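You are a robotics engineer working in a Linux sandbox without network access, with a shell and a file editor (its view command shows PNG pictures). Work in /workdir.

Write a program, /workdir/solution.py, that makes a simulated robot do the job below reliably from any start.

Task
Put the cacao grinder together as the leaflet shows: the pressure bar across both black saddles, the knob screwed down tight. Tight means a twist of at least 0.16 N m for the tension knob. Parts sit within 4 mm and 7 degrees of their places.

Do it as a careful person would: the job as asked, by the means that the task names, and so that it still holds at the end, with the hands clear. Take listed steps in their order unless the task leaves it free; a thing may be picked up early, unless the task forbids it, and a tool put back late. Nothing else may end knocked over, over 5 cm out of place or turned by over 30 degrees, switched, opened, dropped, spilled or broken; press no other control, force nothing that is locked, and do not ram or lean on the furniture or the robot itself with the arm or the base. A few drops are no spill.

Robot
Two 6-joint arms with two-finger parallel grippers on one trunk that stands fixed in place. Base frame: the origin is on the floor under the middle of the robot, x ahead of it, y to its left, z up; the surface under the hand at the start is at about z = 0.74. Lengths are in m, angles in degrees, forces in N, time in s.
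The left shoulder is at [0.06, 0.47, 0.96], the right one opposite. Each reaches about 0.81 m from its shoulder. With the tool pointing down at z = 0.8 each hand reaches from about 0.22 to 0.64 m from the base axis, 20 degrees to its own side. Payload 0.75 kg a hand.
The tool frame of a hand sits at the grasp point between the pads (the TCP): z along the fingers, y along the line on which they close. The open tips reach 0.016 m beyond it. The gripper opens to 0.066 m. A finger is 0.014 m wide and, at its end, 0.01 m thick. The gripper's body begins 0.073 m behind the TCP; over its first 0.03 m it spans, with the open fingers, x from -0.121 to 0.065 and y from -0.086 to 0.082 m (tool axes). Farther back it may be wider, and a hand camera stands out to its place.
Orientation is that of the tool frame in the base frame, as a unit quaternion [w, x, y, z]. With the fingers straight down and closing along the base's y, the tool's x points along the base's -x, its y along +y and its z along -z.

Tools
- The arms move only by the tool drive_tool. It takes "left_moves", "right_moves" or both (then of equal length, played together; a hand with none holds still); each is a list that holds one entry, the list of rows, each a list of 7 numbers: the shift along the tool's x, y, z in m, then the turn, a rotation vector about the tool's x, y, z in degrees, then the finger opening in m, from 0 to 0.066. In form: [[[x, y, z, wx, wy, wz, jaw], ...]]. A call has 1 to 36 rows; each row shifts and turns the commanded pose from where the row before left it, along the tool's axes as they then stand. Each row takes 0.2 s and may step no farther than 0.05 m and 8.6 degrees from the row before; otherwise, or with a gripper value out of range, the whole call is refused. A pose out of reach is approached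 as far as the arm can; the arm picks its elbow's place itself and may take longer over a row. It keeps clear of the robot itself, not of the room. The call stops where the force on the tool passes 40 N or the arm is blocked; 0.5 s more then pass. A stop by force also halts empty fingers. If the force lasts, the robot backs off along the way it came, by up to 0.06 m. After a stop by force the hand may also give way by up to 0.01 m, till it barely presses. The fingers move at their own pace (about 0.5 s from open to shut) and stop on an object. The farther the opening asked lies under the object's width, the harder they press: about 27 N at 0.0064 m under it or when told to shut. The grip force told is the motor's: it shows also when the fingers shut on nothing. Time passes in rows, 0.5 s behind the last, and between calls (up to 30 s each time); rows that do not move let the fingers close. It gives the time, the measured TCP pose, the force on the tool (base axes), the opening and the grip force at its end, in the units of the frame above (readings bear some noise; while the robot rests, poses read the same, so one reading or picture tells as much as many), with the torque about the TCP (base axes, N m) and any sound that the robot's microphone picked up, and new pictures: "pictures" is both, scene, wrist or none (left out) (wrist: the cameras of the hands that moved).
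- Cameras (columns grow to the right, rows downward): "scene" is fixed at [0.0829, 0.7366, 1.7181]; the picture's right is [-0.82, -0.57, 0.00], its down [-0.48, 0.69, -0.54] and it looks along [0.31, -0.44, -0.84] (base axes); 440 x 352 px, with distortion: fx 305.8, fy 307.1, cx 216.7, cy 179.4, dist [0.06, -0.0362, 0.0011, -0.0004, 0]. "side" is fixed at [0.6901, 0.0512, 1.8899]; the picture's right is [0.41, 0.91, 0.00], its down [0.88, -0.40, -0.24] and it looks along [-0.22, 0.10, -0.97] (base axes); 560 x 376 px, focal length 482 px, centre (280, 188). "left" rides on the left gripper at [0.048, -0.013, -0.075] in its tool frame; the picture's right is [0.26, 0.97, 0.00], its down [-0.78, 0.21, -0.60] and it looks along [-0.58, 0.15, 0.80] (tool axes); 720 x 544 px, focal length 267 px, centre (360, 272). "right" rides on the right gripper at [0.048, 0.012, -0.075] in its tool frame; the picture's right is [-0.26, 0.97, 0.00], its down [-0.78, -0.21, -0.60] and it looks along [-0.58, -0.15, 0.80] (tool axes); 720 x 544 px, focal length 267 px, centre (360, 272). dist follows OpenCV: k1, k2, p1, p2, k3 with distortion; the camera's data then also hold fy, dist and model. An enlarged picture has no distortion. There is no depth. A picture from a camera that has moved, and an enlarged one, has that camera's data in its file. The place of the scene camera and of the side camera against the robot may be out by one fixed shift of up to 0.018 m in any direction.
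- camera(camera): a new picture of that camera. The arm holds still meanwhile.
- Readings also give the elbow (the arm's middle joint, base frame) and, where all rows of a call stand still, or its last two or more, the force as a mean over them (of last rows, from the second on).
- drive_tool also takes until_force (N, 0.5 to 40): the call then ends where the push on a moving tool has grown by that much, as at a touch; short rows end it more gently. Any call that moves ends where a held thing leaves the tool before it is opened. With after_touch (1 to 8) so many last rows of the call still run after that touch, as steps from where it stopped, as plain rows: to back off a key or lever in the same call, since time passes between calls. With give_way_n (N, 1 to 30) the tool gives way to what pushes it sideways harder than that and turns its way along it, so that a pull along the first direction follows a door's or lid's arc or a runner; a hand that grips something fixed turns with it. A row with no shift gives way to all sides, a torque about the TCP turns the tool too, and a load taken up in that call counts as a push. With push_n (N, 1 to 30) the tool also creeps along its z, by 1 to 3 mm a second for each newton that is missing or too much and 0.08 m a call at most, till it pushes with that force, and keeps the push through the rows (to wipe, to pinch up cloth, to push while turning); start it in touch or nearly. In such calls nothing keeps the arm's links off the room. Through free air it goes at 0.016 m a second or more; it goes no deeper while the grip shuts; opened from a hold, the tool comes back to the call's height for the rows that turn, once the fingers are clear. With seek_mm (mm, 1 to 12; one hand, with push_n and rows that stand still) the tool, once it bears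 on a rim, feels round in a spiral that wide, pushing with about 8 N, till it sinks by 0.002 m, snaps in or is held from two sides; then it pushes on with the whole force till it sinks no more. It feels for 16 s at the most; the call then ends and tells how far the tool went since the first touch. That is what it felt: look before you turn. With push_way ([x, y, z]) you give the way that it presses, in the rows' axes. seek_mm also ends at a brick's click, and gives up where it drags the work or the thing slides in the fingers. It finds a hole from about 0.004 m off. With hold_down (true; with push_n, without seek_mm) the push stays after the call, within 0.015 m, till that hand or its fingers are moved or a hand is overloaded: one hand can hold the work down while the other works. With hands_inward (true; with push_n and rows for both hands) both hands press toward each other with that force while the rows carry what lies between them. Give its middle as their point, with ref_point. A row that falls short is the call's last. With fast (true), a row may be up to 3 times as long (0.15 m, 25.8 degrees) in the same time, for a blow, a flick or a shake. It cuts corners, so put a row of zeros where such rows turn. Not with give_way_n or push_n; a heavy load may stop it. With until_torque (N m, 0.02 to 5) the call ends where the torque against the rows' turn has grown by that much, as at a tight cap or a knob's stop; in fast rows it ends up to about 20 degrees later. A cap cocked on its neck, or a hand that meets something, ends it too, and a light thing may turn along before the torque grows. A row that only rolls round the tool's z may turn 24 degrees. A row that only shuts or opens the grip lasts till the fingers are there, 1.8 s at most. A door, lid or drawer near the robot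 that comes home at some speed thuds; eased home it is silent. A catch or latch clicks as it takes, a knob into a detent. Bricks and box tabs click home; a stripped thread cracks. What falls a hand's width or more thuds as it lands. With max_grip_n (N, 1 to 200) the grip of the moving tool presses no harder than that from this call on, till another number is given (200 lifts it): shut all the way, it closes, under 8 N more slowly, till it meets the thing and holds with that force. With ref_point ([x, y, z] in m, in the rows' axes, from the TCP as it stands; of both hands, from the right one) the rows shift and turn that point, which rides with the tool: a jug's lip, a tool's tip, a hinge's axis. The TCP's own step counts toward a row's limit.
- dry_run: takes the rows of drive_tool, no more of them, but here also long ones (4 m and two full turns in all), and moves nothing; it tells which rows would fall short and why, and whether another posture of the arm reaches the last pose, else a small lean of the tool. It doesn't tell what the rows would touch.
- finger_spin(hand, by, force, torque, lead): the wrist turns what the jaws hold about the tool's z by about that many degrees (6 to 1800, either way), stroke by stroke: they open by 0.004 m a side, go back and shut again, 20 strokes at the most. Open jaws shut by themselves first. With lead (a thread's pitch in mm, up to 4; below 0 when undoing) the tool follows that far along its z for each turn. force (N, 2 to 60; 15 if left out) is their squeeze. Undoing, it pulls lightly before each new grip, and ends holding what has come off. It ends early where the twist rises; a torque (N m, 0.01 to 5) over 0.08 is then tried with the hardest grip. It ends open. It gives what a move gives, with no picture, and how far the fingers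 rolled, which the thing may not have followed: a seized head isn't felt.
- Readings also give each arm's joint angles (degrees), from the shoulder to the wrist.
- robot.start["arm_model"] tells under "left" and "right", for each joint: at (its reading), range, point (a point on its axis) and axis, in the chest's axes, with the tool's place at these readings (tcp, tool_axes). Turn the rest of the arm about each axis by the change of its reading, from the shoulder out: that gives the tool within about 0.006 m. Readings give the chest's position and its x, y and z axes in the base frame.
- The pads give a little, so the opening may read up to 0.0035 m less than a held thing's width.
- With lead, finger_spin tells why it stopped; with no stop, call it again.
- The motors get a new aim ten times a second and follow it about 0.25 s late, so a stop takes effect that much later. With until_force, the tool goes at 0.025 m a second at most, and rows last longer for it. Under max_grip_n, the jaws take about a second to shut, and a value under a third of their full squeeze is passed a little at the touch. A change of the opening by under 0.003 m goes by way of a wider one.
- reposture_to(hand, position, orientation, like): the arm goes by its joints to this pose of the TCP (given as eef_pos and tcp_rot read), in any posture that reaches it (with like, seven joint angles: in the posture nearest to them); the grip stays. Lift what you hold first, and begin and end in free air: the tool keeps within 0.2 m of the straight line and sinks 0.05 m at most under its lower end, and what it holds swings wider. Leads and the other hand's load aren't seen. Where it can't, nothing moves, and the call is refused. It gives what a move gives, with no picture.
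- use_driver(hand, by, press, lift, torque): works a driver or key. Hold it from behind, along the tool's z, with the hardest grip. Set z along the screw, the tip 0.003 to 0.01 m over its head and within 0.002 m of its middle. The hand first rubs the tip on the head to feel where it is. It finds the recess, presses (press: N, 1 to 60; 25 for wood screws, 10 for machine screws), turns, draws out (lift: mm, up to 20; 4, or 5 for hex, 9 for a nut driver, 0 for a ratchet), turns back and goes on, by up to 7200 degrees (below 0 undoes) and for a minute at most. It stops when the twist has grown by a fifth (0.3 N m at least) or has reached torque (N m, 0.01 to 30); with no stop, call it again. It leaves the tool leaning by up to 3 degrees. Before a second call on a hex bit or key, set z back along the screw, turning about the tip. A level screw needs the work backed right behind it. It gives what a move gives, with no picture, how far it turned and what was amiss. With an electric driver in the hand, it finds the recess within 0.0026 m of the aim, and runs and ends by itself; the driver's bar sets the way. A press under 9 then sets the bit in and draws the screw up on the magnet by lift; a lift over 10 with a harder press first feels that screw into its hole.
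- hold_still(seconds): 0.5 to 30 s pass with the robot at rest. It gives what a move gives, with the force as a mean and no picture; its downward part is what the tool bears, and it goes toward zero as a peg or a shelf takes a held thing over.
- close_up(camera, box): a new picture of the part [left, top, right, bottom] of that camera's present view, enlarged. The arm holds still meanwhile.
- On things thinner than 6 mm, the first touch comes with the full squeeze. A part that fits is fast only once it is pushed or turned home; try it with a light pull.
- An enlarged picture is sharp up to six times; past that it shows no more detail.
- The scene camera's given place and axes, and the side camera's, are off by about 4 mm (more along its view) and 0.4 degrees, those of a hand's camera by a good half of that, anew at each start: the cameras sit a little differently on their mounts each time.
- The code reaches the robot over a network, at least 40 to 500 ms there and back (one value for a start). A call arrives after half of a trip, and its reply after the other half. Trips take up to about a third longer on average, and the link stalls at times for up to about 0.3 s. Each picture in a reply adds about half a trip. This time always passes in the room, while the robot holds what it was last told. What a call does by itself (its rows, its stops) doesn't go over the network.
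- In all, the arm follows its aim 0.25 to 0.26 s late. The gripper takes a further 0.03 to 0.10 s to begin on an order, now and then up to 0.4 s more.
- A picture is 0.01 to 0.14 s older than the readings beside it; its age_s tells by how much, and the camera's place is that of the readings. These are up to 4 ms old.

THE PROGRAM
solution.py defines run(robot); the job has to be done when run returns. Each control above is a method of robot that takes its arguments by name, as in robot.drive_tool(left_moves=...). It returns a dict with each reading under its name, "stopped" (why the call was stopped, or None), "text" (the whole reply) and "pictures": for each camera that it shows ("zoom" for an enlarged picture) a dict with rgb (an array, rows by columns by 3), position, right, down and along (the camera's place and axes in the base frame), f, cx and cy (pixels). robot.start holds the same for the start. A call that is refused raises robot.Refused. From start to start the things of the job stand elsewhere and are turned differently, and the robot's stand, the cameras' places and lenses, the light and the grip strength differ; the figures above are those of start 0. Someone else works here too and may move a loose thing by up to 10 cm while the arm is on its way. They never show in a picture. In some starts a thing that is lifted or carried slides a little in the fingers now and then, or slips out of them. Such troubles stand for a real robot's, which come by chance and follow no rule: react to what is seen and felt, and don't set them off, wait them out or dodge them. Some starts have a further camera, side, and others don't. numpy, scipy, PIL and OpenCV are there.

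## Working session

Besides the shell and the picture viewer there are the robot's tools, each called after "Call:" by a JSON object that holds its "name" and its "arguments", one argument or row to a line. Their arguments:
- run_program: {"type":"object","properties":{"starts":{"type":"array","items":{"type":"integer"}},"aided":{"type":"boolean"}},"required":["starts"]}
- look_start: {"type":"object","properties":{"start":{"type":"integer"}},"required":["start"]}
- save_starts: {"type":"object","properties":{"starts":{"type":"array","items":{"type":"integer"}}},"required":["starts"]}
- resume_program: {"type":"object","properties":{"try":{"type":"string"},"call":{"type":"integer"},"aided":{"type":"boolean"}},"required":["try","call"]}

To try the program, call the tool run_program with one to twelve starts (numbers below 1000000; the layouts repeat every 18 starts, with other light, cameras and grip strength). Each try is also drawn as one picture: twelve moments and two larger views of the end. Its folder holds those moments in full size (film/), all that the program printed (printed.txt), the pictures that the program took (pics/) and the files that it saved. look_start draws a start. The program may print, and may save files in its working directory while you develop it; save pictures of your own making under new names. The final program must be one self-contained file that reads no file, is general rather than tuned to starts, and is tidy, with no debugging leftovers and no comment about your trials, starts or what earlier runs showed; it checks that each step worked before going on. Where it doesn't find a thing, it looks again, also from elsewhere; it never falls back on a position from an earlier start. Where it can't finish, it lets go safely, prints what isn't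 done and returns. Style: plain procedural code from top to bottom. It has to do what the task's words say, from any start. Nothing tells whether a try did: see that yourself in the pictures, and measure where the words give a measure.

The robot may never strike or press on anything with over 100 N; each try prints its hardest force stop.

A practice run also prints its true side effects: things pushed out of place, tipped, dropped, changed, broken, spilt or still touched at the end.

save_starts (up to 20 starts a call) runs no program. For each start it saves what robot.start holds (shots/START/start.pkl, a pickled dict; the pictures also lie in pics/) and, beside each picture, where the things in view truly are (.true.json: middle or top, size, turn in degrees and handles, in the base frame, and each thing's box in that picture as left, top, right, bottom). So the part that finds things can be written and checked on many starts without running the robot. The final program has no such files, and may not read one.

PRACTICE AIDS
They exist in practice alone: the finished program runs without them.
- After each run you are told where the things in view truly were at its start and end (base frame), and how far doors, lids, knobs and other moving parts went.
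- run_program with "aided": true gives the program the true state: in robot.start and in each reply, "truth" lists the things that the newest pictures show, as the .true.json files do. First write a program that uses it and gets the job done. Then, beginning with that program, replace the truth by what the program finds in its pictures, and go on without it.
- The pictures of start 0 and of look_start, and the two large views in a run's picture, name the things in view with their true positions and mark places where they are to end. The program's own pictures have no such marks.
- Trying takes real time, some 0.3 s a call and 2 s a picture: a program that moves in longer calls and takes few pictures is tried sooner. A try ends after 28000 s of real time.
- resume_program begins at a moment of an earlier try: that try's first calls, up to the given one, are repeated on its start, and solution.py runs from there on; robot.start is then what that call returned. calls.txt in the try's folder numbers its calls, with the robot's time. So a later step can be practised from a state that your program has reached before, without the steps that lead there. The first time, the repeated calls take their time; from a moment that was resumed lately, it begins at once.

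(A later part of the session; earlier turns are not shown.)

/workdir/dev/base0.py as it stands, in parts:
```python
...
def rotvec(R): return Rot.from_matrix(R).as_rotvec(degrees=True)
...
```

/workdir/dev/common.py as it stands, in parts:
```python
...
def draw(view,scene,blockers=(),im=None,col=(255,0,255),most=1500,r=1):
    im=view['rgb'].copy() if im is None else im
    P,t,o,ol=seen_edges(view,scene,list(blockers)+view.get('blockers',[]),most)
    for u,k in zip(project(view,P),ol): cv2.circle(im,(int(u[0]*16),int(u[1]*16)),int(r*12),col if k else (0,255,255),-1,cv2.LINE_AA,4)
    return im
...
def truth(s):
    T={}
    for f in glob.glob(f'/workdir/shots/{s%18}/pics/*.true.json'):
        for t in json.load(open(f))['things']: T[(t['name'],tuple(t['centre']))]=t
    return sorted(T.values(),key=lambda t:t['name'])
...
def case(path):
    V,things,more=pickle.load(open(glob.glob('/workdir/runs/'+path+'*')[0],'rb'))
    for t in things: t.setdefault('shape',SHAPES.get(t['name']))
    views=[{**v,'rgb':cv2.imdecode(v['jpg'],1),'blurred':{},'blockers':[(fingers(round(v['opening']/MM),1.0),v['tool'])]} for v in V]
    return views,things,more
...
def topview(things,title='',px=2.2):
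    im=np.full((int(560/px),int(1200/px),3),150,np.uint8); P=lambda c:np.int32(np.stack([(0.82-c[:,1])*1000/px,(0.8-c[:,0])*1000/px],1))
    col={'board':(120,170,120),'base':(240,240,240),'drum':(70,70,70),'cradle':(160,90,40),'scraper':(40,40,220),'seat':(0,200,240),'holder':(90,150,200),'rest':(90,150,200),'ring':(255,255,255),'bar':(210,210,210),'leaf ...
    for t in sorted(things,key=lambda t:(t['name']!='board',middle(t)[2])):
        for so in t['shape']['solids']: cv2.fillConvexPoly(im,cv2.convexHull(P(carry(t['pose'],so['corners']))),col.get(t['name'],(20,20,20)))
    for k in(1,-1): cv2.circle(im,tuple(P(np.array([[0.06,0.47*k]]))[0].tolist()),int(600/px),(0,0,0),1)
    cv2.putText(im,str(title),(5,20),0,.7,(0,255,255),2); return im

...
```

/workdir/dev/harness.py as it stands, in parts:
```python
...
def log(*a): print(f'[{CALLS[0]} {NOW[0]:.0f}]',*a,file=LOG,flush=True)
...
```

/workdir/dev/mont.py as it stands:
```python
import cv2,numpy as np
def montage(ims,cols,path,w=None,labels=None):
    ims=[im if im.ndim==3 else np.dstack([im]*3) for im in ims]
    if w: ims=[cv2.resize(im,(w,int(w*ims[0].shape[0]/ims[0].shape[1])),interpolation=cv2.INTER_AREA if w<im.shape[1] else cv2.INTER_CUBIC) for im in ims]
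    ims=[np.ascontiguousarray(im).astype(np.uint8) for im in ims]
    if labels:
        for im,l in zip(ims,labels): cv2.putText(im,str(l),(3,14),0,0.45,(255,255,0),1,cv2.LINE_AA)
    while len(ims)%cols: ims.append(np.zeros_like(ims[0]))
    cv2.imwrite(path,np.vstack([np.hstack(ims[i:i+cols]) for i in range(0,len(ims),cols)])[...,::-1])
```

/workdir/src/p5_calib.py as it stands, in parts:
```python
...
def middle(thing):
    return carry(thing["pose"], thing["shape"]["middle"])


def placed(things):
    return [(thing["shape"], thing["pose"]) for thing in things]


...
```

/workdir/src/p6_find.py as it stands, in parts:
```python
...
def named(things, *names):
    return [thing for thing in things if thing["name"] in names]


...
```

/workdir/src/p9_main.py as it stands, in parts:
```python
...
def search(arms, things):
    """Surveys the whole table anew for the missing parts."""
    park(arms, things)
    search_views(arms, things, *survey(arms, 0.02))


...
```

```bash
cd /workdir; grep -n -E "PLAN|DONE|TROUBLE|felt|lower|hold change|carrier|STOPPED|is_seated" runs/038_start25/log.txt | awk '/PLAN scraper/{f=1} f' | head -70 | cut -c1-160
```

```text
413:[460 958] PLAN scraper right 8.4 relay tilt -4 -4 w 42 from [ 453. -119.  759.] to [ 449. -103.  759.] cpu 494
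428:[474 997]   hold change (tool axes) [ 1.1 -0.  -1.7] [-0.1 -1.3  0. ] True
433:[477 1002]   lower [ 0.  -1.3  0.7 -0.3  0.1  0.1] F [-6.2, -6.2, 6.4]
439:[482 1007] DONE scraper   [449, -106, 759, 85, -121.0]
440:[482 1007] PLAN scraper left 3.2 final tilt 41 -45 w 42 from [ 448. -105.  759.] to [563. 308. 881.] cpu 500
456:[505 1060]   hold change (tool axes) [-2.  -0.6 -0.7] [ 1.6  0.2 -0.6] True
457:[506 1060]   carrier cradle [ 0.1 -0.4 -0.1] [-0.2  0.1 -1.1] True
470:[516 1076]   lower [ 1.   0.3  0.4 -0.1 -0.4  0.1] F [3.9, -0.6, 6.2]
476:[520 1082]  is_seated True
477:[520 1082] DONE scraper  seated [567, 304, 881, 0, 91.0]
479:[520 1082] PLAN scraper right 10.8 relay tilt 7 11 w 42 from [ 577. -175.  757.] to [ 449. -103.  759.] cpu 507
485:[528 1101] STOPPED drive_tool stopped in row 2 (right hand): the force on the tool passed its limit at 40 N (the readings are from after the stop); the comm
489:[531 1107] STOPPED drive_tool stopped in row 2 (right hand): the force on the tool passed its limit at 40 N (the readings are from after the stop); the comm
492:[535 1112] STOPPED drive_tool stopped in row 2 (right hand): the force on the tool passed its limit at 44 N (the readings are from after the stop); the comm
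496:[538 1118] STOPPED drive_tool stopped in row 2 (right hand): the force on the tool passed its limit at 40 N (the readings are from after the stop); the comm
523:[567 1163] TROUBLE scraper missed  [581, -195, 754, 78, -134.0]
524:[567 1163] PLAN scraper right 10.0 relay tilt 16 18 w 42 from [ 582. -193.  754.] to [ 449. -103.  759.] cpu 522
538:[585 1199]   hold change (tool axes) [ 0.1 -0.1 -0.9] [-0.2 -0.6 -0.6] True
543:[588 1204]   lower [0.2 0.9 0.2 0.2 0.  0.1] F [-3.0, -2.3, 4.4]
548:[592 1210] DONE scraper   [449, -104, 759, 85, -120.0]
549:[592 1210] PLAN scraper left 3.2 final tilt -41 45 w 42 from [ 449. -103.  759.] to [568. 182. 881.] cpu 524
567:[612 1252]   hold change (tool axes) [-0.5 -0.5 -0.9] [-0.1  0.2  0.2] True
568:[613 1252]   carrier cradle [-0.5  0.4  0.1] [-0.   0.3  0.1] True
575:[620 1265]   lower [ 2.1 -2.3 58.4 -0.2 -0.8 -0.3] F [-4.1, 2.3, 4.9]
576:[621 1280] STOPPED drive_tool stopped in row 2 (left hand): it sank and bears again, or is held from two sides; the commanded pose is now the measured one
577:[622 1280]   felt [10.9  4.4  1.4  0.1 -1.  -0.3] w 40.9
583:[627 1286]  is_seated True
584:[627 1286] DONE scraper  seated [579, 183, 845, 85, 92.0]
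594:[637 1298] PLAN bar left 3.6 final tilt 30 30 w 22 from [390. 235. 759.] to [567. 247. 913.] cpu 532
606:[659 1336] STOPPED drive_tool stopped in row 2 (left hand): the force on the tool passed its limit at 40 N (the readings are from after the stop); the comma
612:[672 1358] STOPPED drive_tool stopped in row 2 (left hand): the force on the tool passed its limit at 44 N (the readings are from after the stop); the comma
620:[679 1376]   hold change (tool axes) [-1.8 -0.6 -0.9] [-0.4 -0.4  0. ] True
621:[680 1376]   carrier base [-0.8 -1.4  0.1] [-0.1 -0.1  0. ] True
633:[690 1394]   lower [ 0.5  0.   6.2  0.1 -0.6  0.1] F [-7.8, 2.8, 14.5]
634:[691 1401] STOPPED drive_tool stopped in row 2 (left hand): it sank and bears again, or is held from two sides; the commanded pose is now the measured one
635:[692 1402]   felt [-1.3  1.6 -1.  -0.2 -0.7  0.4] w 21.5
641:[697 1408]  is_seated True
642:[697 1408] DONE bar  seated [568, 242, 913, 3, 3.0]
644:[697 1408] PLAN seat left 2.9 final tilt 7 8 w 26 from [358. 379. 758.] to [566. 246. 922.] cpu 540
659:[717 1452]   hold change (tool axes) [-1.7 -0.7 -1.9] [-0.2 -0.2 -0. ] True
660:[718 1452]   carrier base [ 0.9 -0.4  0.4] [-0.   0.   0.1] True
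667:[727 1468]   lower [ 2.1 -0.4 42.1 -0.3 -1.   0. ] F [16.7, -6.2, 11.7]
668:[728 1478] STOPPED drive_tool stopped in row 2 (left hand): it sank and bears again, or is held from two sides; the commanded pose is now the measured one
669:[729 1480]   felt [ 4.  -3.  35.1 -1.3 -2.3  0. ] w 24.4
671:[730 1481]   lower [ 1.1 -0.4 35.2 -0.5 -0.9  0. ] F [-0.2, -0.2, 4.5]
672:[731 1489] STOPPED drive_tool stopped in row 2 (left hand): it sank and bears again, or is held from two sides; the commanded pose is now the measured one
673:[732 1490]   felt [ 7.  -7.1 30.1 -1.4 -2.6  0. ] w 24.4
675:[733 1492]   lower [ 4.1 -6.9 30.7 -1.2 -1.9  0. ] F [15.7, -7.8, 14.3]
676:[734 1496] STOPPED drive_tool stopped in row 2 (left hand): it sank and bears again, or is held from two sides; the commanded pose is now the measured one
677:[735 1497]   felt [ 1.  -6.6  3.7 -0.9 -1.   0. ] w 24.4
679:[736 1499]   lower [ 0.8 -6.3  3.3 -0.7 -0.8  0. ] F [8.0, -5.7, 10.2]
680:[738 1517]   felt [-1.4 -8.4  0.6 -0.6 -1.7  0. ] w 24.4
694:[753 1533]  is_seated None
703:[763 1547] DONE seat   [567, 211, 844, 180, -93.0]
704:[763 1547] PLAN seat left 2.9 final tilt 7 8 w 26 from [342. 437. 758.] to [567. 245. 923.] cpu 550
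717:[778 1586]   hold change (tool axes) [ 0.6 -0.8 -1.9] [ 0.1 -1.3  0. ] True
718:[779 1586]   carrier base [-0.6  0.6  0.4] [-0.1 -0.   0. ] True
725:[788 1602]   lower [ 1.  -0.5 43.1 -0.4 -0.9  0. ] F [13.9, -4.7, 14.4]
726:[789 1610] STOPPED drive_tool stopped in row 2 (left hand): it sank and bears again, or is held from two sides; the commanded pose is now the measured one
727:[790 1611]   felt [-1.2  2.1  0.2 -1.2 -1.6  0. ] w 24.3
733:[795 1616]  is_seated True
734:[795 1616] DONE seat  seated [568, 242, 922, 3, -87.0]
736:[795 1616] PLAN spring left 2.1 final tilt 22 22 w 18 from [626. 392. 764.] to [566. 246. 937.] cpu 554
751:[816 1656]   hold change (tool axes) [-1.5 -0.4  1.3] [-0.1  1.4 -0.1] True
752:[817 1656]   carrier base [-0.   0.2 -0.3] [ 0. -0.  0.] True
762:[828 1674]   lower [-0.9 -0.8  1.   0.  -0.   0. ] F [2.2, -2.3, 5.3]
768:[833 1680]  is_seated True
769:[833 1680] DONE spring  seated [569, 242, 936, 3, 124.0]
```

```bash
cd /workdir; awk '/PLAN knob/{f=1} f' runs/038_start26/log.txt | tail -14 | cut -c1-150; cat > dev/f1.py <<'E'
import re,glob,numpy as np
for f in sorted(glob.glob('/workdir/runs/03[5-8]*/log.txt')):
    seq=[]
    for l in open(f):
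        if ' PLAN ' in l: name=l.split()[3]; final='final' in l; seq=[]
        m=re.search(r'  (lower|felt) \[([^\]]*)\](?: F \[([^\]]*)\])?',l)
        if m:
            v=[float(x) for x in m.group(2).split()]; seq.append((m.group(1)[0],np.hypot(*v[:2]),v[2],float(m.group(3).split(',')[2]) if m.group(3) else None))
        if ('DONE' in l or 'TROUBLE' in l) and final and seq and (len(seq)>1 or seq[0][1]>2.5) and name not in('knob',):
            print(f.split('/')[3][2:].replace('_start','/'),name,' '.join(f'{k}{a:.1f}@{h:.0f}'+(f'F{F:.0f}' if F is not None else '') for k,a,h,F in seq),'OK' if 'seated' in l else 'NO')
E
python dev/f1.py
```

```text
[870 2061]   stroke 0 -330 False T [-0.33, -0.44, -0.09] F [-6.8, 3.1, 0.0] q6 46 at [ -0.7  -0.9 220.4] tilt 0
[871 2062]   stroke -123 -125 True T [0.17, 0.35, 0.36] F [-19.2, 6.4, 0.7] q6 45 at [ -0.7  -0.7 220.3] tilt 0
[872 2064]   stroke -125 -127 True T [0.06, 0.23, 0.38] F [-17.9, 6.3, -0.3] q6 43 at [ -0.6  -0.6 220.3] tilt 0
[872 2064]  tight True [0.01, 0.03, 0.03, 0.06, 0.04, 0.04, 0.0, 0.06, -0.01, 0.04, 0.07, 0.08, 0.08]
[873 2066]   jaw 46.0 45.6 0.0
[874 2068]    vert z 1004.5 [-0.2 -0.1  0.3] F [-8.3, 1.7, -6.1] w 45.6 lag [ 0.  -1.2 -0.8  0.   0.2  0. ]
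[875 2069]   jaw 66.0 65.7 0.0
[877 2076]   travel left True [ 0.3  0.1 -2.6] [ 0.  -0.1 -0.1] q [ 19.  25.  67.  -3.  88. 170.]
[879 2076]   crept [ 1.1 -2.4 -0.1]
[879 2076]   refit knob [ 1.4 -0.7  0.1] [-0.3 -1.6  0.4] 0.75
[879 2076] SCREW None [  0.8   1.7 201.4] [  1.4   1.2 -99.7]
[879 2076] DONE knob  seated [516, 321, 967, 0, -29.0]
[881 2085]   travel left True [ 1.9 -0.5 -1.6] [-0.   0.2  0.1] q [  0. -22. 104.   0.  97.   0.]
[881 2085] END cpu 295 rss 524
5/0 spring l1.4@26F3 f3.2@-3 OK
5/17 drum l0.6@97F-6 f2.0@39 l1.2@120F-6 f2.0@37 NO
5/4 drum l1.1@82F-2 f0.8@2 OK
5/4 runner l4.7@42F10 f12.3@36 l1.1@31F-2 f3.2@-1 OK
5/4 bar l2.0@7F7 f0.3@-1 OK
5/6 cradle l3.5@78F5 f2.9@30 l4.7@76F3 f4.1@34 l3.5@76F4 f2.2@2 OK
5/6 runner l2.1@3F12 f3.0@1 OK
5/6 seat l2.2@17F5 f0.1@1 OK
5/9 drum l0.9@95F-7 f1.4@21 l2.4@66F-16 f2.6@44 NO
6/1 runner l1.4@40F2 f2.5@2 OK
6/17 drum l0.7@83F1 f1.1@-1 OK
6/17 runner l2.1@42F1 f0.9@3 l1.8@3F-2 f4.2@-1 OK
6/17 saddle l1.9@19F13 f2.2@-3 OK
6/9 saddle l2.4@20F19 f1.6@-4 OK
7/1 cradle l2.7@1F6 OK
7/2 drum l0.8@42F5 f1.3@-4 OK
7/2 saddle l1.1@14F-1 f2.5@-1 OK
7/3 drum l3.5@53F10 OK
7/3 runner l2.4@39F16 f2.6@30 l3.4@30F15 f1.2@28 l3.8@28F21 f2.6@27 l3.3@27F18 f4.0@24 l1.7@1F1 NO
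7/3 saddle l4.3@13F13 f2.7@-1 NO
7/7 drum l1.7@41F11 f3.5@-0 OK
7/7 runner l1.7@38F12 f11.3@34 l3.5@33F10 f1.8@29 OK
7/7 runner l1.3@40F-1 f1.8@34 l1.4@34F17 f2.1@32 l0.4@1F-4 NO
7/7 runner l1.3@10F15 f1.4@12 l1.7@13F16 f0.4@15 l1.9@1F3 NO
7/7 runner l0.8@10F6 f1.2@3 l1.7@6F12 f1.8@6 l2.5@10F16 f4.3@6 l2.2@4F7 f2.5@5 l0.9@1F5 NO
7/7 runner l1.9@43F2 f2.1@35 l2.5@37F7 f4.7@30 l3.2@32F11 f4.4@29 l1.1@29F16 f1.7@29 l0.9@28F20 f0.6@28 l0.2@1F2 NO
7/7 runner l1.0@40F10 f1.0@37 l0.2@1F1 NO
7/7 runner l0.7@6F13 f1.4@-0 OK
7/7 bar l0.9@5F16 f0.7@-1 OK
8/19 runner l1.6@44F6 l1.9@42F15 l0.6@0F4 OK
8/19 runner l0.6@46F2 l1.7@41F3 l0.2@0F0 OK
8/19 bar l1.1@60F11 f11.6@55 l4.8@56F12 f16.2@53 l13.7@12F18 l11.5@11F25 NO
8/19 bar l3.2@2F7 OK
8/19 seat l0.5@42F10 f1.9@-2 OK
8/25 drum l2.5@42F11 f2.1@-4 OK
8/25 ring l0.9@30F14 f2.4@-3 OK
8/25 cradle l3.2@31F14 f3.4@1 OK
8/25 runner l1.6@34F2 l1.5@-1F3 OK
8/25 scraper l3.1@58F5 f11.8@1 OK
8/25 bar l0.5@6F14 f2.1@-1 OK
8/25 seat l2.1@42F12 f5.0@35 l1.2@35F4 f10.0@30 l8.0@31F14 f6.7@4 l6.4@3F10 f8.5@1 NO
8/25 seat l1.1@43F14 f2.4@0 OK
8/26 drum l2.1@81F3 f3.4@42 l1.9@44F7 f1.9@-2 OK
8/26 ring l1.1@29F19 f3.7@-6 OK
8/26 cradle l1.4@32F21 f0.8@0 OK
8/26 runner l1.6@38F6 l2.2@38F10 l1.3@44F6 l0.6@2F5 OK
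8/26 saddle l3.2@19F16 f9.4@13 l7.6@13F14 f6.9@4 l4.7@4F12 f2.7@-6 OK
8/26 bar l2.5@-1F11 OK
8/28 cradle l1.3@77F5 f6.8@18 l3.1@17F12 f3.7@2 OK
8/28 scraper l0.4@53F3 f7.0@1 OK
8/28 bar l3.2@6F10 f3.9@-0 OK
8/29 cradle l1.3@29F14 f0.7@1 OK
8/29 saddle l3.6@19F11 f1.5@-2 OK
8/29 scraper l2.8@55F14 f8.0@2 OK
8/29 bar l3.5@7F10 f5.2@1 OK
8/29 seat l0.3@44F10 f3.1@35 l2.8@36F13 f3.8@33 l1.6@1F3 NO
8/29 seat l2.8@1F5 OK
8/29 seat l1.3@15F10 f1.7@-4 OK
```

```bash
cd /workdir; sed -n '479,492p;594,618p' runs/038_start25/log.txt | cut -c1-150; grep -E "^\[[0-9 ]*\] (FOUND|BIG )" runs/038_start25/log.txt | head -3 | cut -c1-600; cat > dev/k3.py <<'E'
from common import *
views,things,more=case('038_start25/cases/52[0-6]_lying_scraper') if 0 else case(sorted(glob.glob('/workdir/runs/038_start25/cases/52[3-6]_lying_scraper.pkl'))[0][len('/workdir/runs/'):-4])
a=draw(views[0],placed(named(things,'holder','scraper','board')))
b=topview(things,'25',1.6)
im=np.zeros((max(a.shape[0],b.shape[0]),a.shape[1]+b.shape[1],3),np.uint8); im[:a.shape[0],:a.shape[1]]=a[...,::-1]; im[:b.shape[0],a.shape[1]:]=b
cv2.imwrite('/tmp/a.png',im)
print([(t['name'],(middle(t)*1000).round(),rotvec(t['pose']).round()) for t in named(things,'holder','scraper','rest')]); print([(t['name'],t['centre'],t.get('size'),t['yaw']) for t in truth(7) if 'holder' in t['name']])
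E
cd dev; python k3.py
```

```text
[520 1082] PLAN scraper right 10.8 relay tilt 7 11 w 42 from [ 577. -175.  757.] to [ 449. -103.  759.] cpu 507
[522 1090]   travel left True [ 2.6  1.  -0.3] [ 0.1  0.  -0. ] q [ -0. -22. 104.  -0.  97.  -0.]
[524 1096]   travel right True [0.8 0.6 8.4] [ 0.6 -0.4 -0.3] q [ 34.  58.  37.  -4.  84. -97.]
[525 1096]   crept [-0.2 -0.8 -0.3]
[525 1096]   lying scraper [-0.8 -0.7 -0.5] [-1.   0.5  0. ] vs flat [0. 0. 0.] [-0. -0.  0.] 0.86
[526 1099]    vert z 786.9 [ 7.1  3.1 22.4] F [10.3, 7.0, 19.7] w 49.9 lag [ 0.   1.5  0.5  0.2 -0.4  0.2]
[528 1101] STOPPED drive_tool stopped in row 2 (right hand): the force on the tool passed its limit at 40 N (the readings are from after the stop); th
[529 1102]   order moved [0.6 0.4 1.1]
[529 1102]   settle [ 7.1  3.1 22.4] -> [ 8.3  4.  23.6] [ 1.  -2.6 -0.1] 3
[530 1105]    vert z 772.4 [12.3  5.5 35.5] F [4.2, 3.3, 30.1] w 50.1 lag [ 0.1  3.1  0.9  0.3 -0.2  0.1]
[531 1107] STOPPED drive_tool stopped in row 2 (right hand): the force on the tool passed its limit at 40 N (the readings are from after the stop); th
[532 1108]   settle [12.3  5.5 37. ] -> [11.9  5.9 37.8] [ 1.7 -3.2 -0.2] 2
[533 1110]    vert z 786.9 [ 7.6  4.8 21.6] F [13.9, 10.8, 20.9] w 50.8 lag [-0.1  2.1  0.3  0.3  0.4 -0.2]
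[535 1112] STOPPED drive_tool stopped in row 2 (right hand): the force on the tool passed its limit at 44 N (the readings are from after the stop); th
[637 1298] PLAN bar left 3.6 final tilt 30 30 w 22 from [390. 235. 759.] to [567. 247. 913.] cpu 532
[639 1310]   order moved [-0.2  0.7 -1.8]
[639 1310]   travel left True [-1.9  0.7 -1.4] [ 0.  -0.  -0.1] q [ 24.  14. 128.  57.  24.  86.]
[641 1310]   crept [ 0.7 -1.9  0.3]
[641 1310]   lying bar [ 1.2 -0.9  0. ] [ 0. -0.  0.] vs flat [-0.  -0.1  0. ] [ 0.  0. -0.] 0.62
[642 1313]    vert z 786.2 [-1.1  1.3 -1.8] F [-2.8, 2.6, 3.9] w 31.1 lag [ 0.  -0.1 -0.3  0.3 -0.1 -0. ]
[643 1314]   settle [-1.1  1.3 -1.8] -> [-0.2  0.4 -1.2] [0.1 0.2 0.4] 1
[644 1316]    vert z 771.7 [ 1.  -0.4  2.3] F [-7.8, 2.4, 9.2] w 31.1 lag [ 0.   0.3 -0.5 -0.5 -0.1  0.3]
[650 1324]   settle [ 1.  -0.4  3.8] -> [ 2.4 -0.8  3.3] [-1.   0.1  0.1] 6
[651 1326]    vert z 786.2 [ 3.8 -1.3  3.3] F [7.9, -4.0, -7.5] w 31.1 lag [ 0.1 -2.   0.1 -0.3  0.2  0.7]
[652 1327]   settle [ 3.8 -1.3  3.3] -> [ 0.1 -0.4 -1.3] [-0.   0.5  0. ] 1
[653 1328]    vert z 771.7 [ 1.  -0.7  2.3] F [-2.6, 5.2, 12.1] w 31.1 lag [ 0.1  0.3 -0.3  0.6 -0.3 -0.4]
[659 1336] STOPPED drive_tool stopped in row 2 (left hand): the force on the tool passed its limit at 40 N (the readings are from after the stop); the
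[660 1337]   settle [ 1.  -0.7  3.8] -> [ 3.7 -1.2  3.8] [-0.2  0.4  0. ] 7
[661 1339]    vert z 786.2 [ 3.4 -1.1  0.9] F [7.9, -3.2, -7.6] w 30.8 lag [-0.  -2.3  0.5  1.4  0.2 -1.5]
[663 1341]   settle [ 3.4 -1.1  0.9] -> [2.4 0.  1.3] [-0.1  0.1 -0.2] 2
[664 1343]    vert z 771.7 [-0.4 -0.7  2.4] F [-8.1, 5.4, 12.2] w 31.0 lag [ 0.   0.4 -0.3  1.4 -0.5 -1.3]
[670 1350]   settle [-0.4 -0.7  3.9] -> [ 2.4 -1.5  3.1] [-0.6  0.2 -0.7] 6
[672 1358] STOPPED drive_tool stopped in row 2 (left hand): the force on the tool passed its limit at 44 N (the readings are from after the stop); the
[673 1359]   jaw 0  [(26.0, 5.1), (21.8, 33.1)]
[674 1362]    vert z 830.6 [-1.3 -0.  -0.3] F [1.1, -0.6, -7.5] w 21.8 lag [ 0.  -2.1 -0.7 -0.   0.2  0.3]
[674 1362]  pick None
[677 1376]   order moved [-0.6  0.5 -3.2]
[677 1376]   travel left True [ 0.4 -3.4 -1.2] [-0.3  0.1 -0.4] q [  30.   21.   79.  -17.   53. -140.]
[679 1376]   crept [ 1.5 -1.2 -0.1]
[82 113] BIG [('cradle', array([606.,  35.]), np.int64(17), 17), ('base', array([633., 237.]), np.int64(17), 17), ('drum', array([599., 544.]), np.int64(7), 7), ('board', array([525., 249.]), np.int64(30), 30)]
[82 113] FOUND ['leaf [851 250] 0.00', 'scra [ 577 -175] 0.78', 'runn [430 414] 0.43', 'bar [391 234] 0.64', 'seat [358 379] 0.79', 'scra [ 453 -119] 0.82', 'knob [368 -36] 0.79', 'seat [342 437] 0.73', 'ring [689 379] 0.76', 'sadd [385 121] 0.76', 'sadd [467 267] 0.78', 'runn [443 741] 0.32', 'hold [405 578] 0.38', 'spri [626 392] 0.62'] missing ['rest']
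[176 406] BIG AGAIN base True [ 1.4 -0.9 -0.6] [0.  0.1 0.8]
[('scraper', array([ 577., -175.,  757.]), array([  35.,  -96., -111.])), ('scraper', array([564., 308., 881.]), array([-0.,  0., 92.])), ('holder', array([405., 578., 774.]), array([-0.,  0.,  1.])), ('rest', array([403., 548., 758.]), array([-0., -0., 91.]))]
[('scraper holder', [0.619, -0.112, 0.774], [0.05, 0.077, 0.04], -89.0)]
```

View /tmp/a.png

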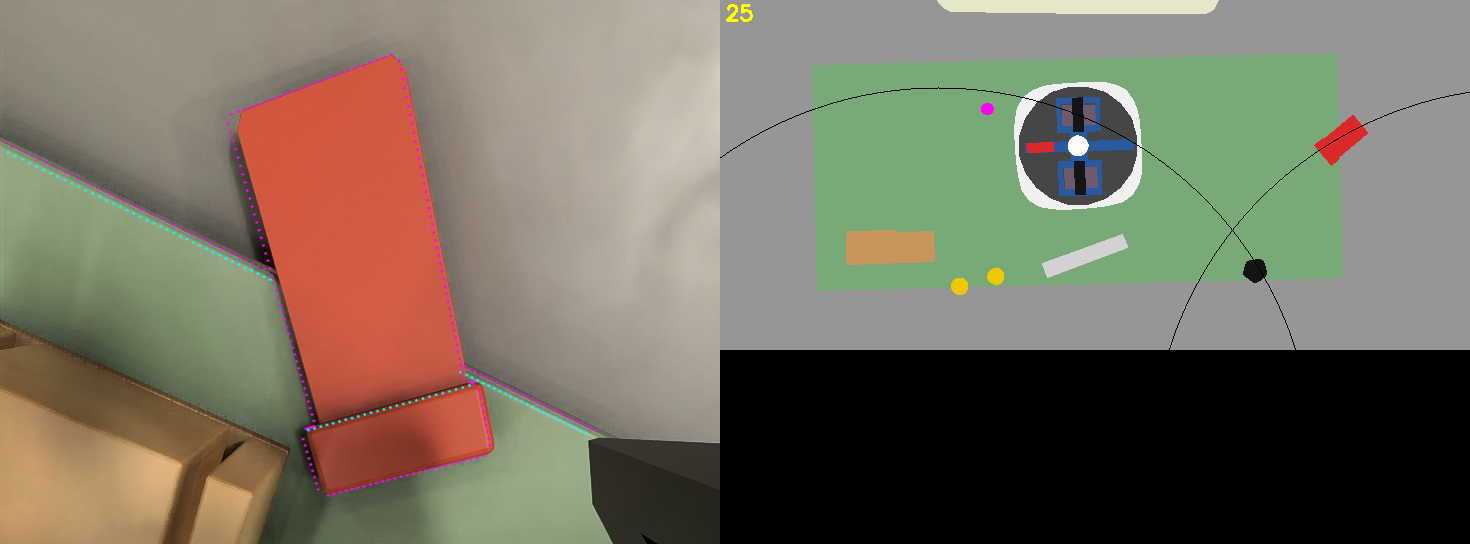

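```bash
cd /workdir; cat src/p6_find.py; for r in runs/03[5-8]*; do echo $(basename $r) $(grep -m1 FOUND $r/log.txt | grep -o -E "'(hold|rest) [^']*'|missing.*"); done
```

```text
# ---------------------------------------------------------------- finding the things

CELL = 3 * MM
GRID = np.stack(np.meshgrid(np.arange(0.2, 0.85, CELL), np.arange(-0.5, 0.95, CELL), indexing="ij"), -1)
TONES = np.float32([[1 / 3, -0.5, 1], [1 / 3, 1, 0], [1 / 3, -0.5, -1]])
# The ways in which each kind of thing can lie: its tilt (a rotation vector), and after how many degrees about
# the vertical it looks the same again.
RESTS = {
    "ring": [((0, 0, 0), 1), ((40, 0, 0), 360)],
    "seat": [((0, 0, 0), 1), ((40, 0, 0), 360)],
    "spring": [((0, 0, 0), 1), ((90, 0, 0), 180)],
    "knob": [((0, 0, 0), 72), ((180, 0, 0), 72), ((60, 0, 0), 360)],
    "runner": [((0, 90, 0), 180), ((25, 0, 0), 360)],
    "saddle": [((0, 0, 0), 180), ((180, 0, 0), 180), ((90, 0, 0), 360), ((0, 18, 0), 360), ((0, 90, 0), 360)],
    "scraper": [((85, 0, 0), 360), ((0, 0, 0), 180), ((180, 0, 0), 180), ((0, 88, 0), 360), ((97, 0, 0), 360)],
    "bar": [((0, 0, 0), 180), ((90, 0, 0), 180)],
    "cradle": [((0, 0, 0), 180)], "drum": [((0, 0, 0), 1)], "base": [((0, 0, 0), 90)],
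    "holder": [((0, 0, 0), 180)], "rest": [((0, 0, 0), 180)],
}


def make_thing(name, pose):
    return {"name": name, "shape": SHAPES[name], "pose": pose}


def named(things, *names):
    return [thing for thing in things if thing["name"] in names]


def forget_pictures(views, keep=6):
    """Frees the working copies of the pictures when they pile up."""
    if sum(bool(view["blurred"]) for view in views) > keep:
        for view in views:
            view["blurred"].clear()


def surface_at(board, points):
    local = carry(inv(board["pose"]), points)
    return np.where((np.abs(local[..., :2]) < board["shape"]["corners"].max(0)[:2]).all(-1), BOARD_TOP, TABLE)


def resting(shape, R, spot, surface):
    """The pose in which the shape, turned by R, lies on the surface with its middle over the spot."""
    centre = R @ shape["middle"]
    return frame(R, (spot[0] - centre[0], spot[1] - centre[1], surface - (shape["corners"] @ R[2]).min()))


def upright(T, height):
    return frame(swing(T[:3, 2], UP) @ T[:3, :3], (*T[:2, 3], height))


def shows(view, points, things=()):
    """Which points lie in the picture with nothing known in front of them."""
    flat, eye = points.reshape(-1, 3), view["pose"][:3, 3]
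    good = in_picture(view, project(view, flat)) & ((flat - eye) @ view["pose"][:3, 2] > 0.02)
    for shape, T in in_the_way(view["blockers"] + placed(things), eye, flat[good]):
        good[good] = first_hit(shape, T, eye, flat[good] - eye) > 1
    return good.reshape(points.shape[:-1])


def tones(view, pixels):
    """Brightness, greenness and warmth at these pixels; the table has (0, 0, 0) and the board a greenness of 1."""
    return (sample(blurred(view, 0.8), pixels) @ TONES - view["arm"]["grey"]) / view["arm"]["vivid"]


def from_above(view, height, things=()):
    """The picture's tones laid out at this height, and where they are valid."""
    points = np.dstack([GRID, np.broadcast_to(height, GRID.shape[:2])])
    sight = view["pose"][:3, 3] - points
    valid = (unit(sight)[..., 2] > 0.5) & (norm(sight, axis=-1) < 0.6)
    valid[valid] = shows(view, points[valid], things)
    return tones(view, project(view, points)), cv2.erode(np.uint8(valid), np.ones((3, 3))) > 0


def smooth(image, sigma):
    return cv2.GaussianBlur(np.float32(image), (0, 0), sigma / CELL)


def mean_from_above(views, height, things=()):
    """The views' average tones from above, and how many views went into it."""
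    total, count = 0, 0
    for view in views:
        image, valid = from_above(view, height, things)
        total, count = total + image * valid[..., None], count + valid
    return total / np.maximum(count, 1)[..., None], count


def balance_colours(arm, views):
    """Keeps how the two big surfaces, the grey table and the green board, look to this arm's camera."""
    arm["grey"], arm["vivid"] = 0, 1
    seen = np.vstack([image[valid & (GRID[..., 0] > 0.3)] for image, valid in (from_above(view, TABLE) for view in views)])
    green = seen[:, 1] > np.mean(np.percentile(seen[:, 1], [25, 92]))
    arm["grey"] = np.median(seen[~green], axis=0)
    arm["vivid"] = np.r_[1, [np.median(seen[green, 1]) - arm["grey"][1]] * 2]


def rough_spots(views):
    """Where the base, the drum and the cradle about are, told by their colours."""
    image, count = mean_from_above(views, BOARD_TOP + 0.05)
    light, green, warm = np.moveaxis(image, -1, 0)
    near = smooth(green > 0.5, 0.08) > 0.15
    ways = np.radians(np.arange(0, 360, 15))
    around = [np.roll(smooth(light, 0.006), (round(0.088 / CELL * np.cos(a)), round(0.088 / CELL * np.sin(a))), (0, 1))
              for a in ways]
    spots = {}
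    for name, score in (("cradle", smooth(-warm, 0.03)), ("base", np.percentile(around, 25, axis=0) - smooth(light, 0.025)),
                        ("drum", smooth(np.minimum(-light, 0.5) - 0.5 * np.abs(green), 0.04))):
        free = near & (GRID[..., 0] > 0.36) & (count > 0)
        for spot in spots.values():
            free &= norm(GRID - spot, axis=-1) > 0.15
        spots[name] = GRID[free][score[free].argmax()]
    return spots


def find_board(views, things):
    image, count = mean_from_above(views, BOARD_TOP, things)
    green = cv2.morphologyEx(np.uint8(image[..., 1] > 0.5), cv2.MORPH_OPEN, np.ones((4, 4)))
    for thing in things:
        green |= norm(GRID - thing["pose"][:2, 3], axis=-1) < 0.04
    _, labels, stats, _ = cv2.connectedComponentsWithStats(cv2.morphologyEx(green, cv2.MORPH_CLOSE, np.ones((15, 15))))
    (x, y), sides, angle = cv2.minAreaRect(np.float32(GRID[labels == 1 + stats[1:, 4].argmax()]))
    board = make_thing("board", frame(rot(z=angle + 90 * (sides[0] < sides[1])), (x, y, BOARD_TOP)))
    board["pose"] = fit(views, placed([board]), spread((20, 20, 0.01), (0.001, 0.001, 3)), 0.012, placed(things))[0] @ board["pose"]
    return board


def map_big_things(arms, wide, sharp):
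    """Finds the base, the drum, the cradle and the board, and calibrates the arms on them."""
    things = []
    for name, spot in rough_spots(wide).items():
        poses = [frame(rot(z=yaw), (*spot, BOARD_TOP)) for yaw in np.arange(0, RESTS[name][0][1], 10)]
        views = clear_views(wide, np.r_[spot, BOARD_TOP + 0.05], 0.07, [], 4)
        things.append(make_thing(name, max(poses, key=lambda T: sum(
            score for view in views for score, _ in slide_search(view, [(SHAPES[name], T)], 0.07)))))
    for reach, views in ((0.07, wide), (0.03, wide), (0.008, wide), (0.006, sharp), (0.003, sharp)):
        if len(things) == 3 and views is sharp:
            things.append(find_board(wide, things))
        sightings = []
        for view in views:
            sightings += filter(None, (sighting(view, thing, things, reach) for thing in things))
            view["blurred"].clear()
        calibrate(arms, things, sightings)
        for view in wide + sharp:
            place_view(view)
    for thing in things:
        thing["pose"] = upright(thing["pose"], BOARD_TOP)
    return things, sightings


def stand_out(views, board, things):
    """How clearly each place on the table differs from the bare surface in all the views that show it."""
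    height = surface_at(board, np.dstack([GRID, GRID[..., 0]]))
    total, count = 0.3 * np.log(0.1), 0.3
    for view in views:
        image, valid = from_above(view, height + 2 * MM, things + [board])
        for surface in (height == TABLE, height == BOARD_TOP):
            usual = np.median(image[surface & valid], axis=0) if (surface & valid).sum() > 300 else None
            valid &= ~surface | (usual is not None)
            image[surface] -= 0 if usual is None else usual
        bare = valid * np.exp(-norm(image / [0.6, 0.4, 0.6], axis=-1) ** 2)
        image -= smooth(image * bare[..., None], 0.025) / (smooth(bare, 0.025)[..., None] + 0.02)
        fine = image[..., 0] - smooth(image[..., 0], 0.004)
        odd = np.hypot(norm(image / [1.2, 1.2, 2.5], axis=-1), np.sqrt(smooth(fine ** 2 * valid, 0.003)) / 0.3)
        total, count = total + valid * np.log(np.minimum(odd, 1) + 0.05), count + valid
    return np.exp(total / count), height


def clear_views(views, point, radius, things, count):
    """The sharpest views, from different places, in which the surroundings of the point are not hidden."""
    around = point + radius * np.array([(0, 0, 0), (1, 0, 0), (-1, 0, 0), (0, 1, 0), (0, -1, 0), (0, 0, 0.7)])
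    worth = []
    for view in views:
        sight = view["pose"][:3, 3] - point
        sharpness = min(view["f"] / norm(sight), 5000) ** 0.5
        worth.append(shows(view, around, things).mean() ** 2 * sharpness * np.clip(unit(sight)[2] + 0.2, 0, 1))
    chosen = []
    for i in np.argsort(worth)[::-1]:
        if worth[i] > 0.3 * max(worth) and all(gap(views[i]["pose"], other["pose"])[0] > 0.02 for other in chosen):
            chosen.append(views[i])
    return chosen[:count]


def look_of(thing, views, others):
    """The middle tones of what the views show where the thing should be, and how much its brightness changes in 1.2 mm."""
    found = [np.zeros((1, 4))]
    for view in views:
        outline, eye = project(view, carry(thing["pose"], thing["shape"]["corners"])), view["pose"][:3, 3]
        pixels = np.stack(np.meshgrid(*np.linspace(outline.min(0), outline.max(0), 24).T), -1).reshape(-1, 2)
        rays = pixel_rays(view, pixels)
        depth = first_hit(thing["shape"], thing["pose"], eye, rays)
        on = np.flatnonzero(depth < 9)
        on = on[shows(view, eye + rays[on] * depth[on, None], others)]
        steps = np.array([(0, 0), (1, 0), (0, 1), (-1, 0), (0, -1)]) * 1.2 * MM * view["f"] / norm(middle(thing) - eye)
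        seen = tones(view, pixels + steps[:, None])[:, on]
        found.append(np.column_stack([seen[0], np.abs(seen[1:] - seen[0])[..., 0].mean(0)]))
    return np.median(np.vstack(found), axis=0)


def stone_blackened(view, point):
    """The view with the speckled stone near the point painted black, which leaves only its outline."""
    zoom = min(1, 1.6 * norm(point - view["pose"][:3, 3]) / (view["f"] * MM))
    light = cv2.resize(blurred(view, 0.8).mean(2), None, fx=zoom, fy=zoom, interpolation=cv2.INTER_AREA)
    per_mm = zoom * view["f"] * MM / norm(point - view["pose"][:3, 3])
    gx, gy = cv2.Sobel(light, -1, 1, 0) * per_mm / 8, cv2.Sobel(light, -1, 0, 1) * per_mm / 8
    xx, xy, yy = (cv2.GaussianBlur(product, (0, 0), 1.3 * per_mm) for product in (gx * gx, gx * gy, gy * gy))
    speckled = np.uint8((xx + yy) / 2 - np.hypot((xx - yy) / 2, xy) > 0.04 ** 2)
    for way, size in ((cv2.MORPH_CLOSE, 3), (cv2.MORPH_OPEN, 8), (cv2.MORPH_ERODE, 2)):
        speckled = cv2.morphologyEx(speckled, way, cv2.getStructuringElement(cv2.MORPH_ELLIPSE, (int(size * per_mm) | 1,) * 2))
    speckled = cv2.resize(255 * speckled, view["rgb"].shape[1::-1]) > 127
    return {**view, "rgb": view["rgb"] * ~speckled[..., None], "blurred": {}}


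def lying_prior():
    """What is known of a pose from its lying on the table, where it may lean on something."""
    return spread((10, 10, 4), (6, 6, 20))


def laid_flat(shape, T, board):
    """The pose close to T in which the shape lies flat on the board or the table; None if there is none."""
    faces = ConvexHull(shape["corners"]).equations[:, :3] @ T[:3, :3].T
    R, centre = swing(faces[faces[:, 2].argmin()], -UP) @ T[:3, :3], carry(T, shape["middle"])
    flat = resting(shape, R, centre, surface_at(board, centre))
    return flat if abs(carry(flat, shape["middle"])[2] - centre[2]) < 6 * MM and gap(flat, T)[1] < 15 else None


def fit_lying(shape, T, views, board, blockers, reach):
    """The share of edges found and the pose in which a loose thing is seen; it lies flat unless it clearly doesn't."""
    results = []
    for pose, prior, bonus in ((T, lying_prior(), 0), (None, spread((8, 8, 1), (0.5, 0.5, 15)), 0.07)):
        pose = laid_flat(shape, results[0][2], board) if pose is None else pose
        if pose is not None:
            slides = [np.eye(4)] + [slide for _, slide in slide_search(views[0], [(shape, pose)], 2 * reach, blockers)]
            for slide in slides:
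                motion, share, _ = fit(views, [(shape, pose)], prior, reach, blockers, slide)
                results.append((share + bonus, share, motion @ pose))
            results.sort(key=lambda result: -result[0])
    return results[0][1:]


def put_at(thing, T, board):
    """Sets the thing's pose, exactly on its surface if it lies on one."""
    flat = laid_flat(thing["shape"], T, board)
    askew = 10 if thing["name"] == "runner" else 4.5
    thing["pose"] = flat if flat is not None and gap(flat, T)[1] < askew else T


def identify(name, spot, reach, views, board, others):
    """The pose in which a thing of this kind near the spot best fits the views, and its share of edges found."""
    shape, blockers, guesses = SHAPES[name], placed(others), []
    views = clear_views(views, spot + UP * 0.01, 0.6 * shape["reach"], others, 3)
    if not views:
        return 0.0, None
    eye, plain = views[0]["pose"][:3, 3], [stone_blackened(view, spot) if name == "runner" else view for view in views]
    for tilt, period in RESTS[name]:
        for yaw in np.arange(0, period, 15 if shape["reach"] < 0.05 else 10):
            R = rot(z=yaw) @ rot(*tilt)
            T = resting(shape, R, spot, spot[2])
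            for score, slide in slide_search(plain[0], [(shape, T)], reach, blockers, 2):
                sight = carry(slide @ T, shape["middle"]) - eye
                for surface in (BOARD_TOP, TABLE):
                    height = carry(T, shape["middle"])[2] + surface - spot[2]
                    at = eye + sight * (height - eye[2]) / sight[2]
                    if surface in surface_at(board, at + 0.012 * np.array([(1, 1, 0), (-1, -1, 0), (1, -1, 0), (-1, 1, 0)])):
                        guesses.append((score, resting(shape, R, at, surface)))
    guesses = [(score + sum(found[0] for view in plain[1:] for found in slide_search(view, [(shape, T)], 4 * MM, blockers)), T)
               for score, T in sorted(guesses, key=lambda guess: -guess[0])[:16]]
    results = [(0.0, None)]
    for _, T in sorted(guesses, key=lambda guess: -guess[0])[:4]:
        motion, share, _ = fit(views, [(shape, T)], lying_prior(), 6 * MM, blockers, most=150)
        results.append((share, motion @ T))
    share, T = max(results, key=lambda result: result[0])
    return fit_lying(shape, T, views, board, blockers, 3 * MM) if share > 0.2 else (share, T)


# Lowest and highest brightness, greenness and warmth of each kind of loose thing, and how many there are.
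LOOKS = {
    "holder": ((-0.5, -0.4, 2), (0.6, 0.9, 4.4), 1), "rest": ((-0.5, -0.4, 2), (0.6, 0.9, 4.4), 1),
    "scraper": ((-1.2, -3, 3.5), (0.5, -0.9, 10), 2), "seat": ((-1.2, 1.1, 3.5), (0.6, 3.5, 11), 2),
    "bar": ((-0.1, -0.6, -1.4), (1.5, 0.5, 0.9), 1), "ring": ((0.1, -0.5, -1.2), (1.5, 0.6, 1), 1),
    "knob": ((-2, -0.5, -1.2), (-0.25, 0.4, 0.5), 1), "saddle": ((-2, -0.5, -1.2), (-0.2, 0.4, 0.5), 2),
    "runner": ((-1, -0.4, -0.7), (0.15, 0.35, 0.7), 2), "spring": ((-0.9, -0.3, -0.7), (0.3, 0.6, 0.7), 1),
}
GRAINY = {"runner": 0.25, "spring": 0.15}  # stone and coils look grainy, and show fewer of their edges by this share


def find_leaflet(odd, board):
    """The leaflet as an obstacle: the biggest patch behind the board, leaning away from the robot."""
    far = board["pose"][0, 3] + board["shape"]["corners"][:, 1].max()
    patch = np.uint8((odd > 0.15) & (GRID[..., 0] > far + 0.02))
    patch = cv2.morphologyEx(cv2.morphologyEx(patch, cv2.MORPH_CLOSE, np.ones((3, 3))), cv2.MORPH_OPEN, np.ones((13, 13)))
    count, labels, stats, _ = cv2.connectedComponentsWithStats(patch)
    if count < 2:
        return []
    outline = cv2.convexHull(np.float32(GRID[labels == 1 + stats[1:, 4].argmax()]))[:, 0]
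    corners = [(x + lean, y, TABLE + height) for x, y in outline for lean, height in ((0, 0), (0.075, 0.27))]
    return [{"name": "leaflet", "shape": model(hull(np.array(corners) / MM)), "pose": np.eye(4)}]


def promising_spots(odd, height, board, things):
    """The middles of the patches that stand out, clearest first, apart from what is known."""
    odd = smooth(cv2.morphologyEx(np.float32(odd), cv2.MORPH_OPEN, np.ones((3, 3))), 0.006)
    front = board["pose"][0, 3] - board["shape"]["corners"][:, 1].max()
    peaks = (odd >= cv2.dilate(odd, np.ones((7, 7)))) & (odd > 0.16) & (GRID[..., 0] > front - 0.015)
    spots = np.column_stack([GRID[peaks], height[peaks]])[np.argsort(-odd[peaks])]
    return [spot for spot in spots if not covered(spot, things)]


def covered(spot, things, margin=4 * MM):
    return any(cv2.pointPolygonTest(cv2.convexHull(np.float32(carry(T, shape["corners"])[:, :2])),
                                    spot[:2].tolist(), True) > -margin for shape, T in placed(things))


def kinds_by_colour(spot, views, things):
    """The kinds whose colour shows around the spot."""
    patch = spot + 3 * MM * np.array([[(x, y, 1) for x in range(-3, 4) for y in range(-3, 4)]])
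    seen = [tones(view, project(view, patch))[0] for view in clear_views(views, spot + UP * 0.005, 0.01, things, 3)]
    seen = np.vstack(seen) if seen else np.full((1, 3), np.inf)
    return [name for name, (low, high, _) in LOOKS.items()
            if ((seen + 0.15 > low) & (seen - 0.15 < high)).all(1).mean() > 0.08]


def try_kind(name, spot, views, board, things):
    """The thing of this kind that lies at the spot, if one fits there in shape and colour; else None."""
    share, T = identify(name, spot, 0.006 + SHAPES[name]["reach"], views, board, things)
    thing = {**make_thing(name, T), "share": share}
    if share < min(enough(thing), 0.38):
        return None
    put_at(thing, T, board)
    look = look_of(thing, clear_views(views, middle(thing), 0.6 * thing["shape"]["reach"], things, 3), things)
    if name in GRAINY and look[3] < 0.06 or not (LOOKS[name][0] < look[:3]).all() or not (look[:3] < LOOKS[name][1]).all():
        return None
    return thing if covered(spot, [thing], 0.012) else None


def missing(things):
    return [name for name, (_, _, count) in LOOKS.items() if len(named(things, name)) < count]


def find_parts(wide, views, things):
    """Adds the missing things that the views show to the list: sure finds at once, then the best of the rest."""
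    board = named(things, "board")[0]

    def others():
        return [thing for thing in things if thing is not board]

    def accept(thing):
        if thing["name"] in missing(things) and not any(overlap(thing, other) for other in others()):
            things.append(thing)

    for kinds in (set(LOOKS) - {"spring"}, set(LOOKS)):
        odd, height = stand_out(wide, board, others())
        if not named(things, "leaflet"):
            things += find_leaflet(odd, board)
        doubtful = []
        for spot in promising_spots(odd, height, board, others())[:40]:
            if kinds & set(missing(things)) and not covered(spot, others()):
                names = [name for name in kinds_by_colour(spot, views, others()) if name in kinds & set(missing(things))]
                found = sorted(filter(None, (try_kind(name, spot, views, board, others()) for name in names)), key=doubt)
                if found and doubt(found[0]) < 0.4:
                    accept(found[0])
                doubtful += found
                forget_pictures(views, 8)
        for thing in sorted(doubtful, key=doubt):
            accept(thing)


def doubt(thing):
    """The share of a thing's edges that were not found, allowing for the kinds that show fewer."""
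    return 1 - thing["share"] - GRAINY.get(thing["name"], 0)


def enough(thing):
    """The share of its edges that must be found for a thing to count as seen."""
    return {"runner": 0.25, "spring": 0.3, "bar": 0.34}.get(thing["name"], 0.42)


def overlap(thing, other):
    """Whether the two take up the same room, by a good part of the smaller one."""
    small, big = sorted((thing, other), key=lambda one: one["shape"]["reach"])
    points = carry(inv(big["pose"]) @ small["pose"], (small["shape"]["corners"] + small["shape"]["middle"]) / 2)
    planes = ConvexHull(big["shape"]["corners"]).equations
    return ((points @ planes[:, :3].T + planes[:, 3]).max(1) < 0).mean() > 0.3


def face_front(base, views, things):
    """Turns the base's frame so that the side with the red button is its front."""
    patch = MM * np.array([(x, -101, z) for x in range(30, 62, 3) for z in range(20, 60, 3)])
    redness = []
    for T in (base["pose"] @ turn(z=yaw) for yaw in (0, 90, 180, 270)):
        points = carry(T, patch)
        seen = [tones(view, project(view, points)[None])[0, shows(view, points, things)] for view in views]
        redness.append((sum(((found[:, 2] > 2.5) & (found[:, 1] < -0.6)).sum() for found in seen), T))
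    base["pose"] = max(redness, key=lambda pair: pair[0])[1]
035_start0 'hold [559 -39] 0.61' 'rest [364 625] 0.66' missing []
035_start17 'hold [ 560 -200] 0.69' 'rest [358 461] 0.53' missing []
035_start4 'hold [ 556 -132] 0.67' 'rest [358 529] 0.61' missing []
035_start6 'hold [569 -65] 0.62' 'rest [354 591] 0.62' missing []
035_start9 'hold [ 561 -182] 0.66' 'rest [363 479] 0.69' missing []
036_start1 'hold [ 558 -200] 0.62' 'rest [378 468] 0.66' missing []
036_start17 'hold [ 561 -199] 0.62' 'rest [359 461] 0.64' missing []
036_start5 'hold [ 572 -147] 0.64' 'rest [368 524] 0.62' missing []
036_start7 'hold [ 619 -109] 0.70' 'rest [404 547] 0.66' missing []
036_start9 'hold [ 561 -182] 0.65' 'rest [363 478] 0.70' missing []
037_start1 'hold [ 557 -199] 0.67' 'rest [377 468] 0.66' missing []
037_start10 'rest [360 413] 0.63' 'hold [ 565 -246] 0.63' missing []
037_start2 'hold [ 557 -146] 0.55' 'rest [370 467] 0.48' missing []
037_start3 'rest [317 456] 0.80' 'hold [ 508 -209] 0.63' missing []
037_start7 'hold [ 619 -110] 0.65' 'rest [405 547] 0.67' missing []
038_start19 'hold [ 557 -199] 0.66' 'rest [377 466] 0.69' missing []
038_start25 'hold [405 578] 0.38' missing ['rest']
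038_start26 'hold [553 -40] 0.66' 'rest [373 626] 0.64' missing []
038_start28 'rest [360 414] 0.63' 'hold [ 563 -248] 0.65' missing []
038_start29 'hold [ 524 -270] 0.78' 'rest [318 389] 0.74' missing []
```

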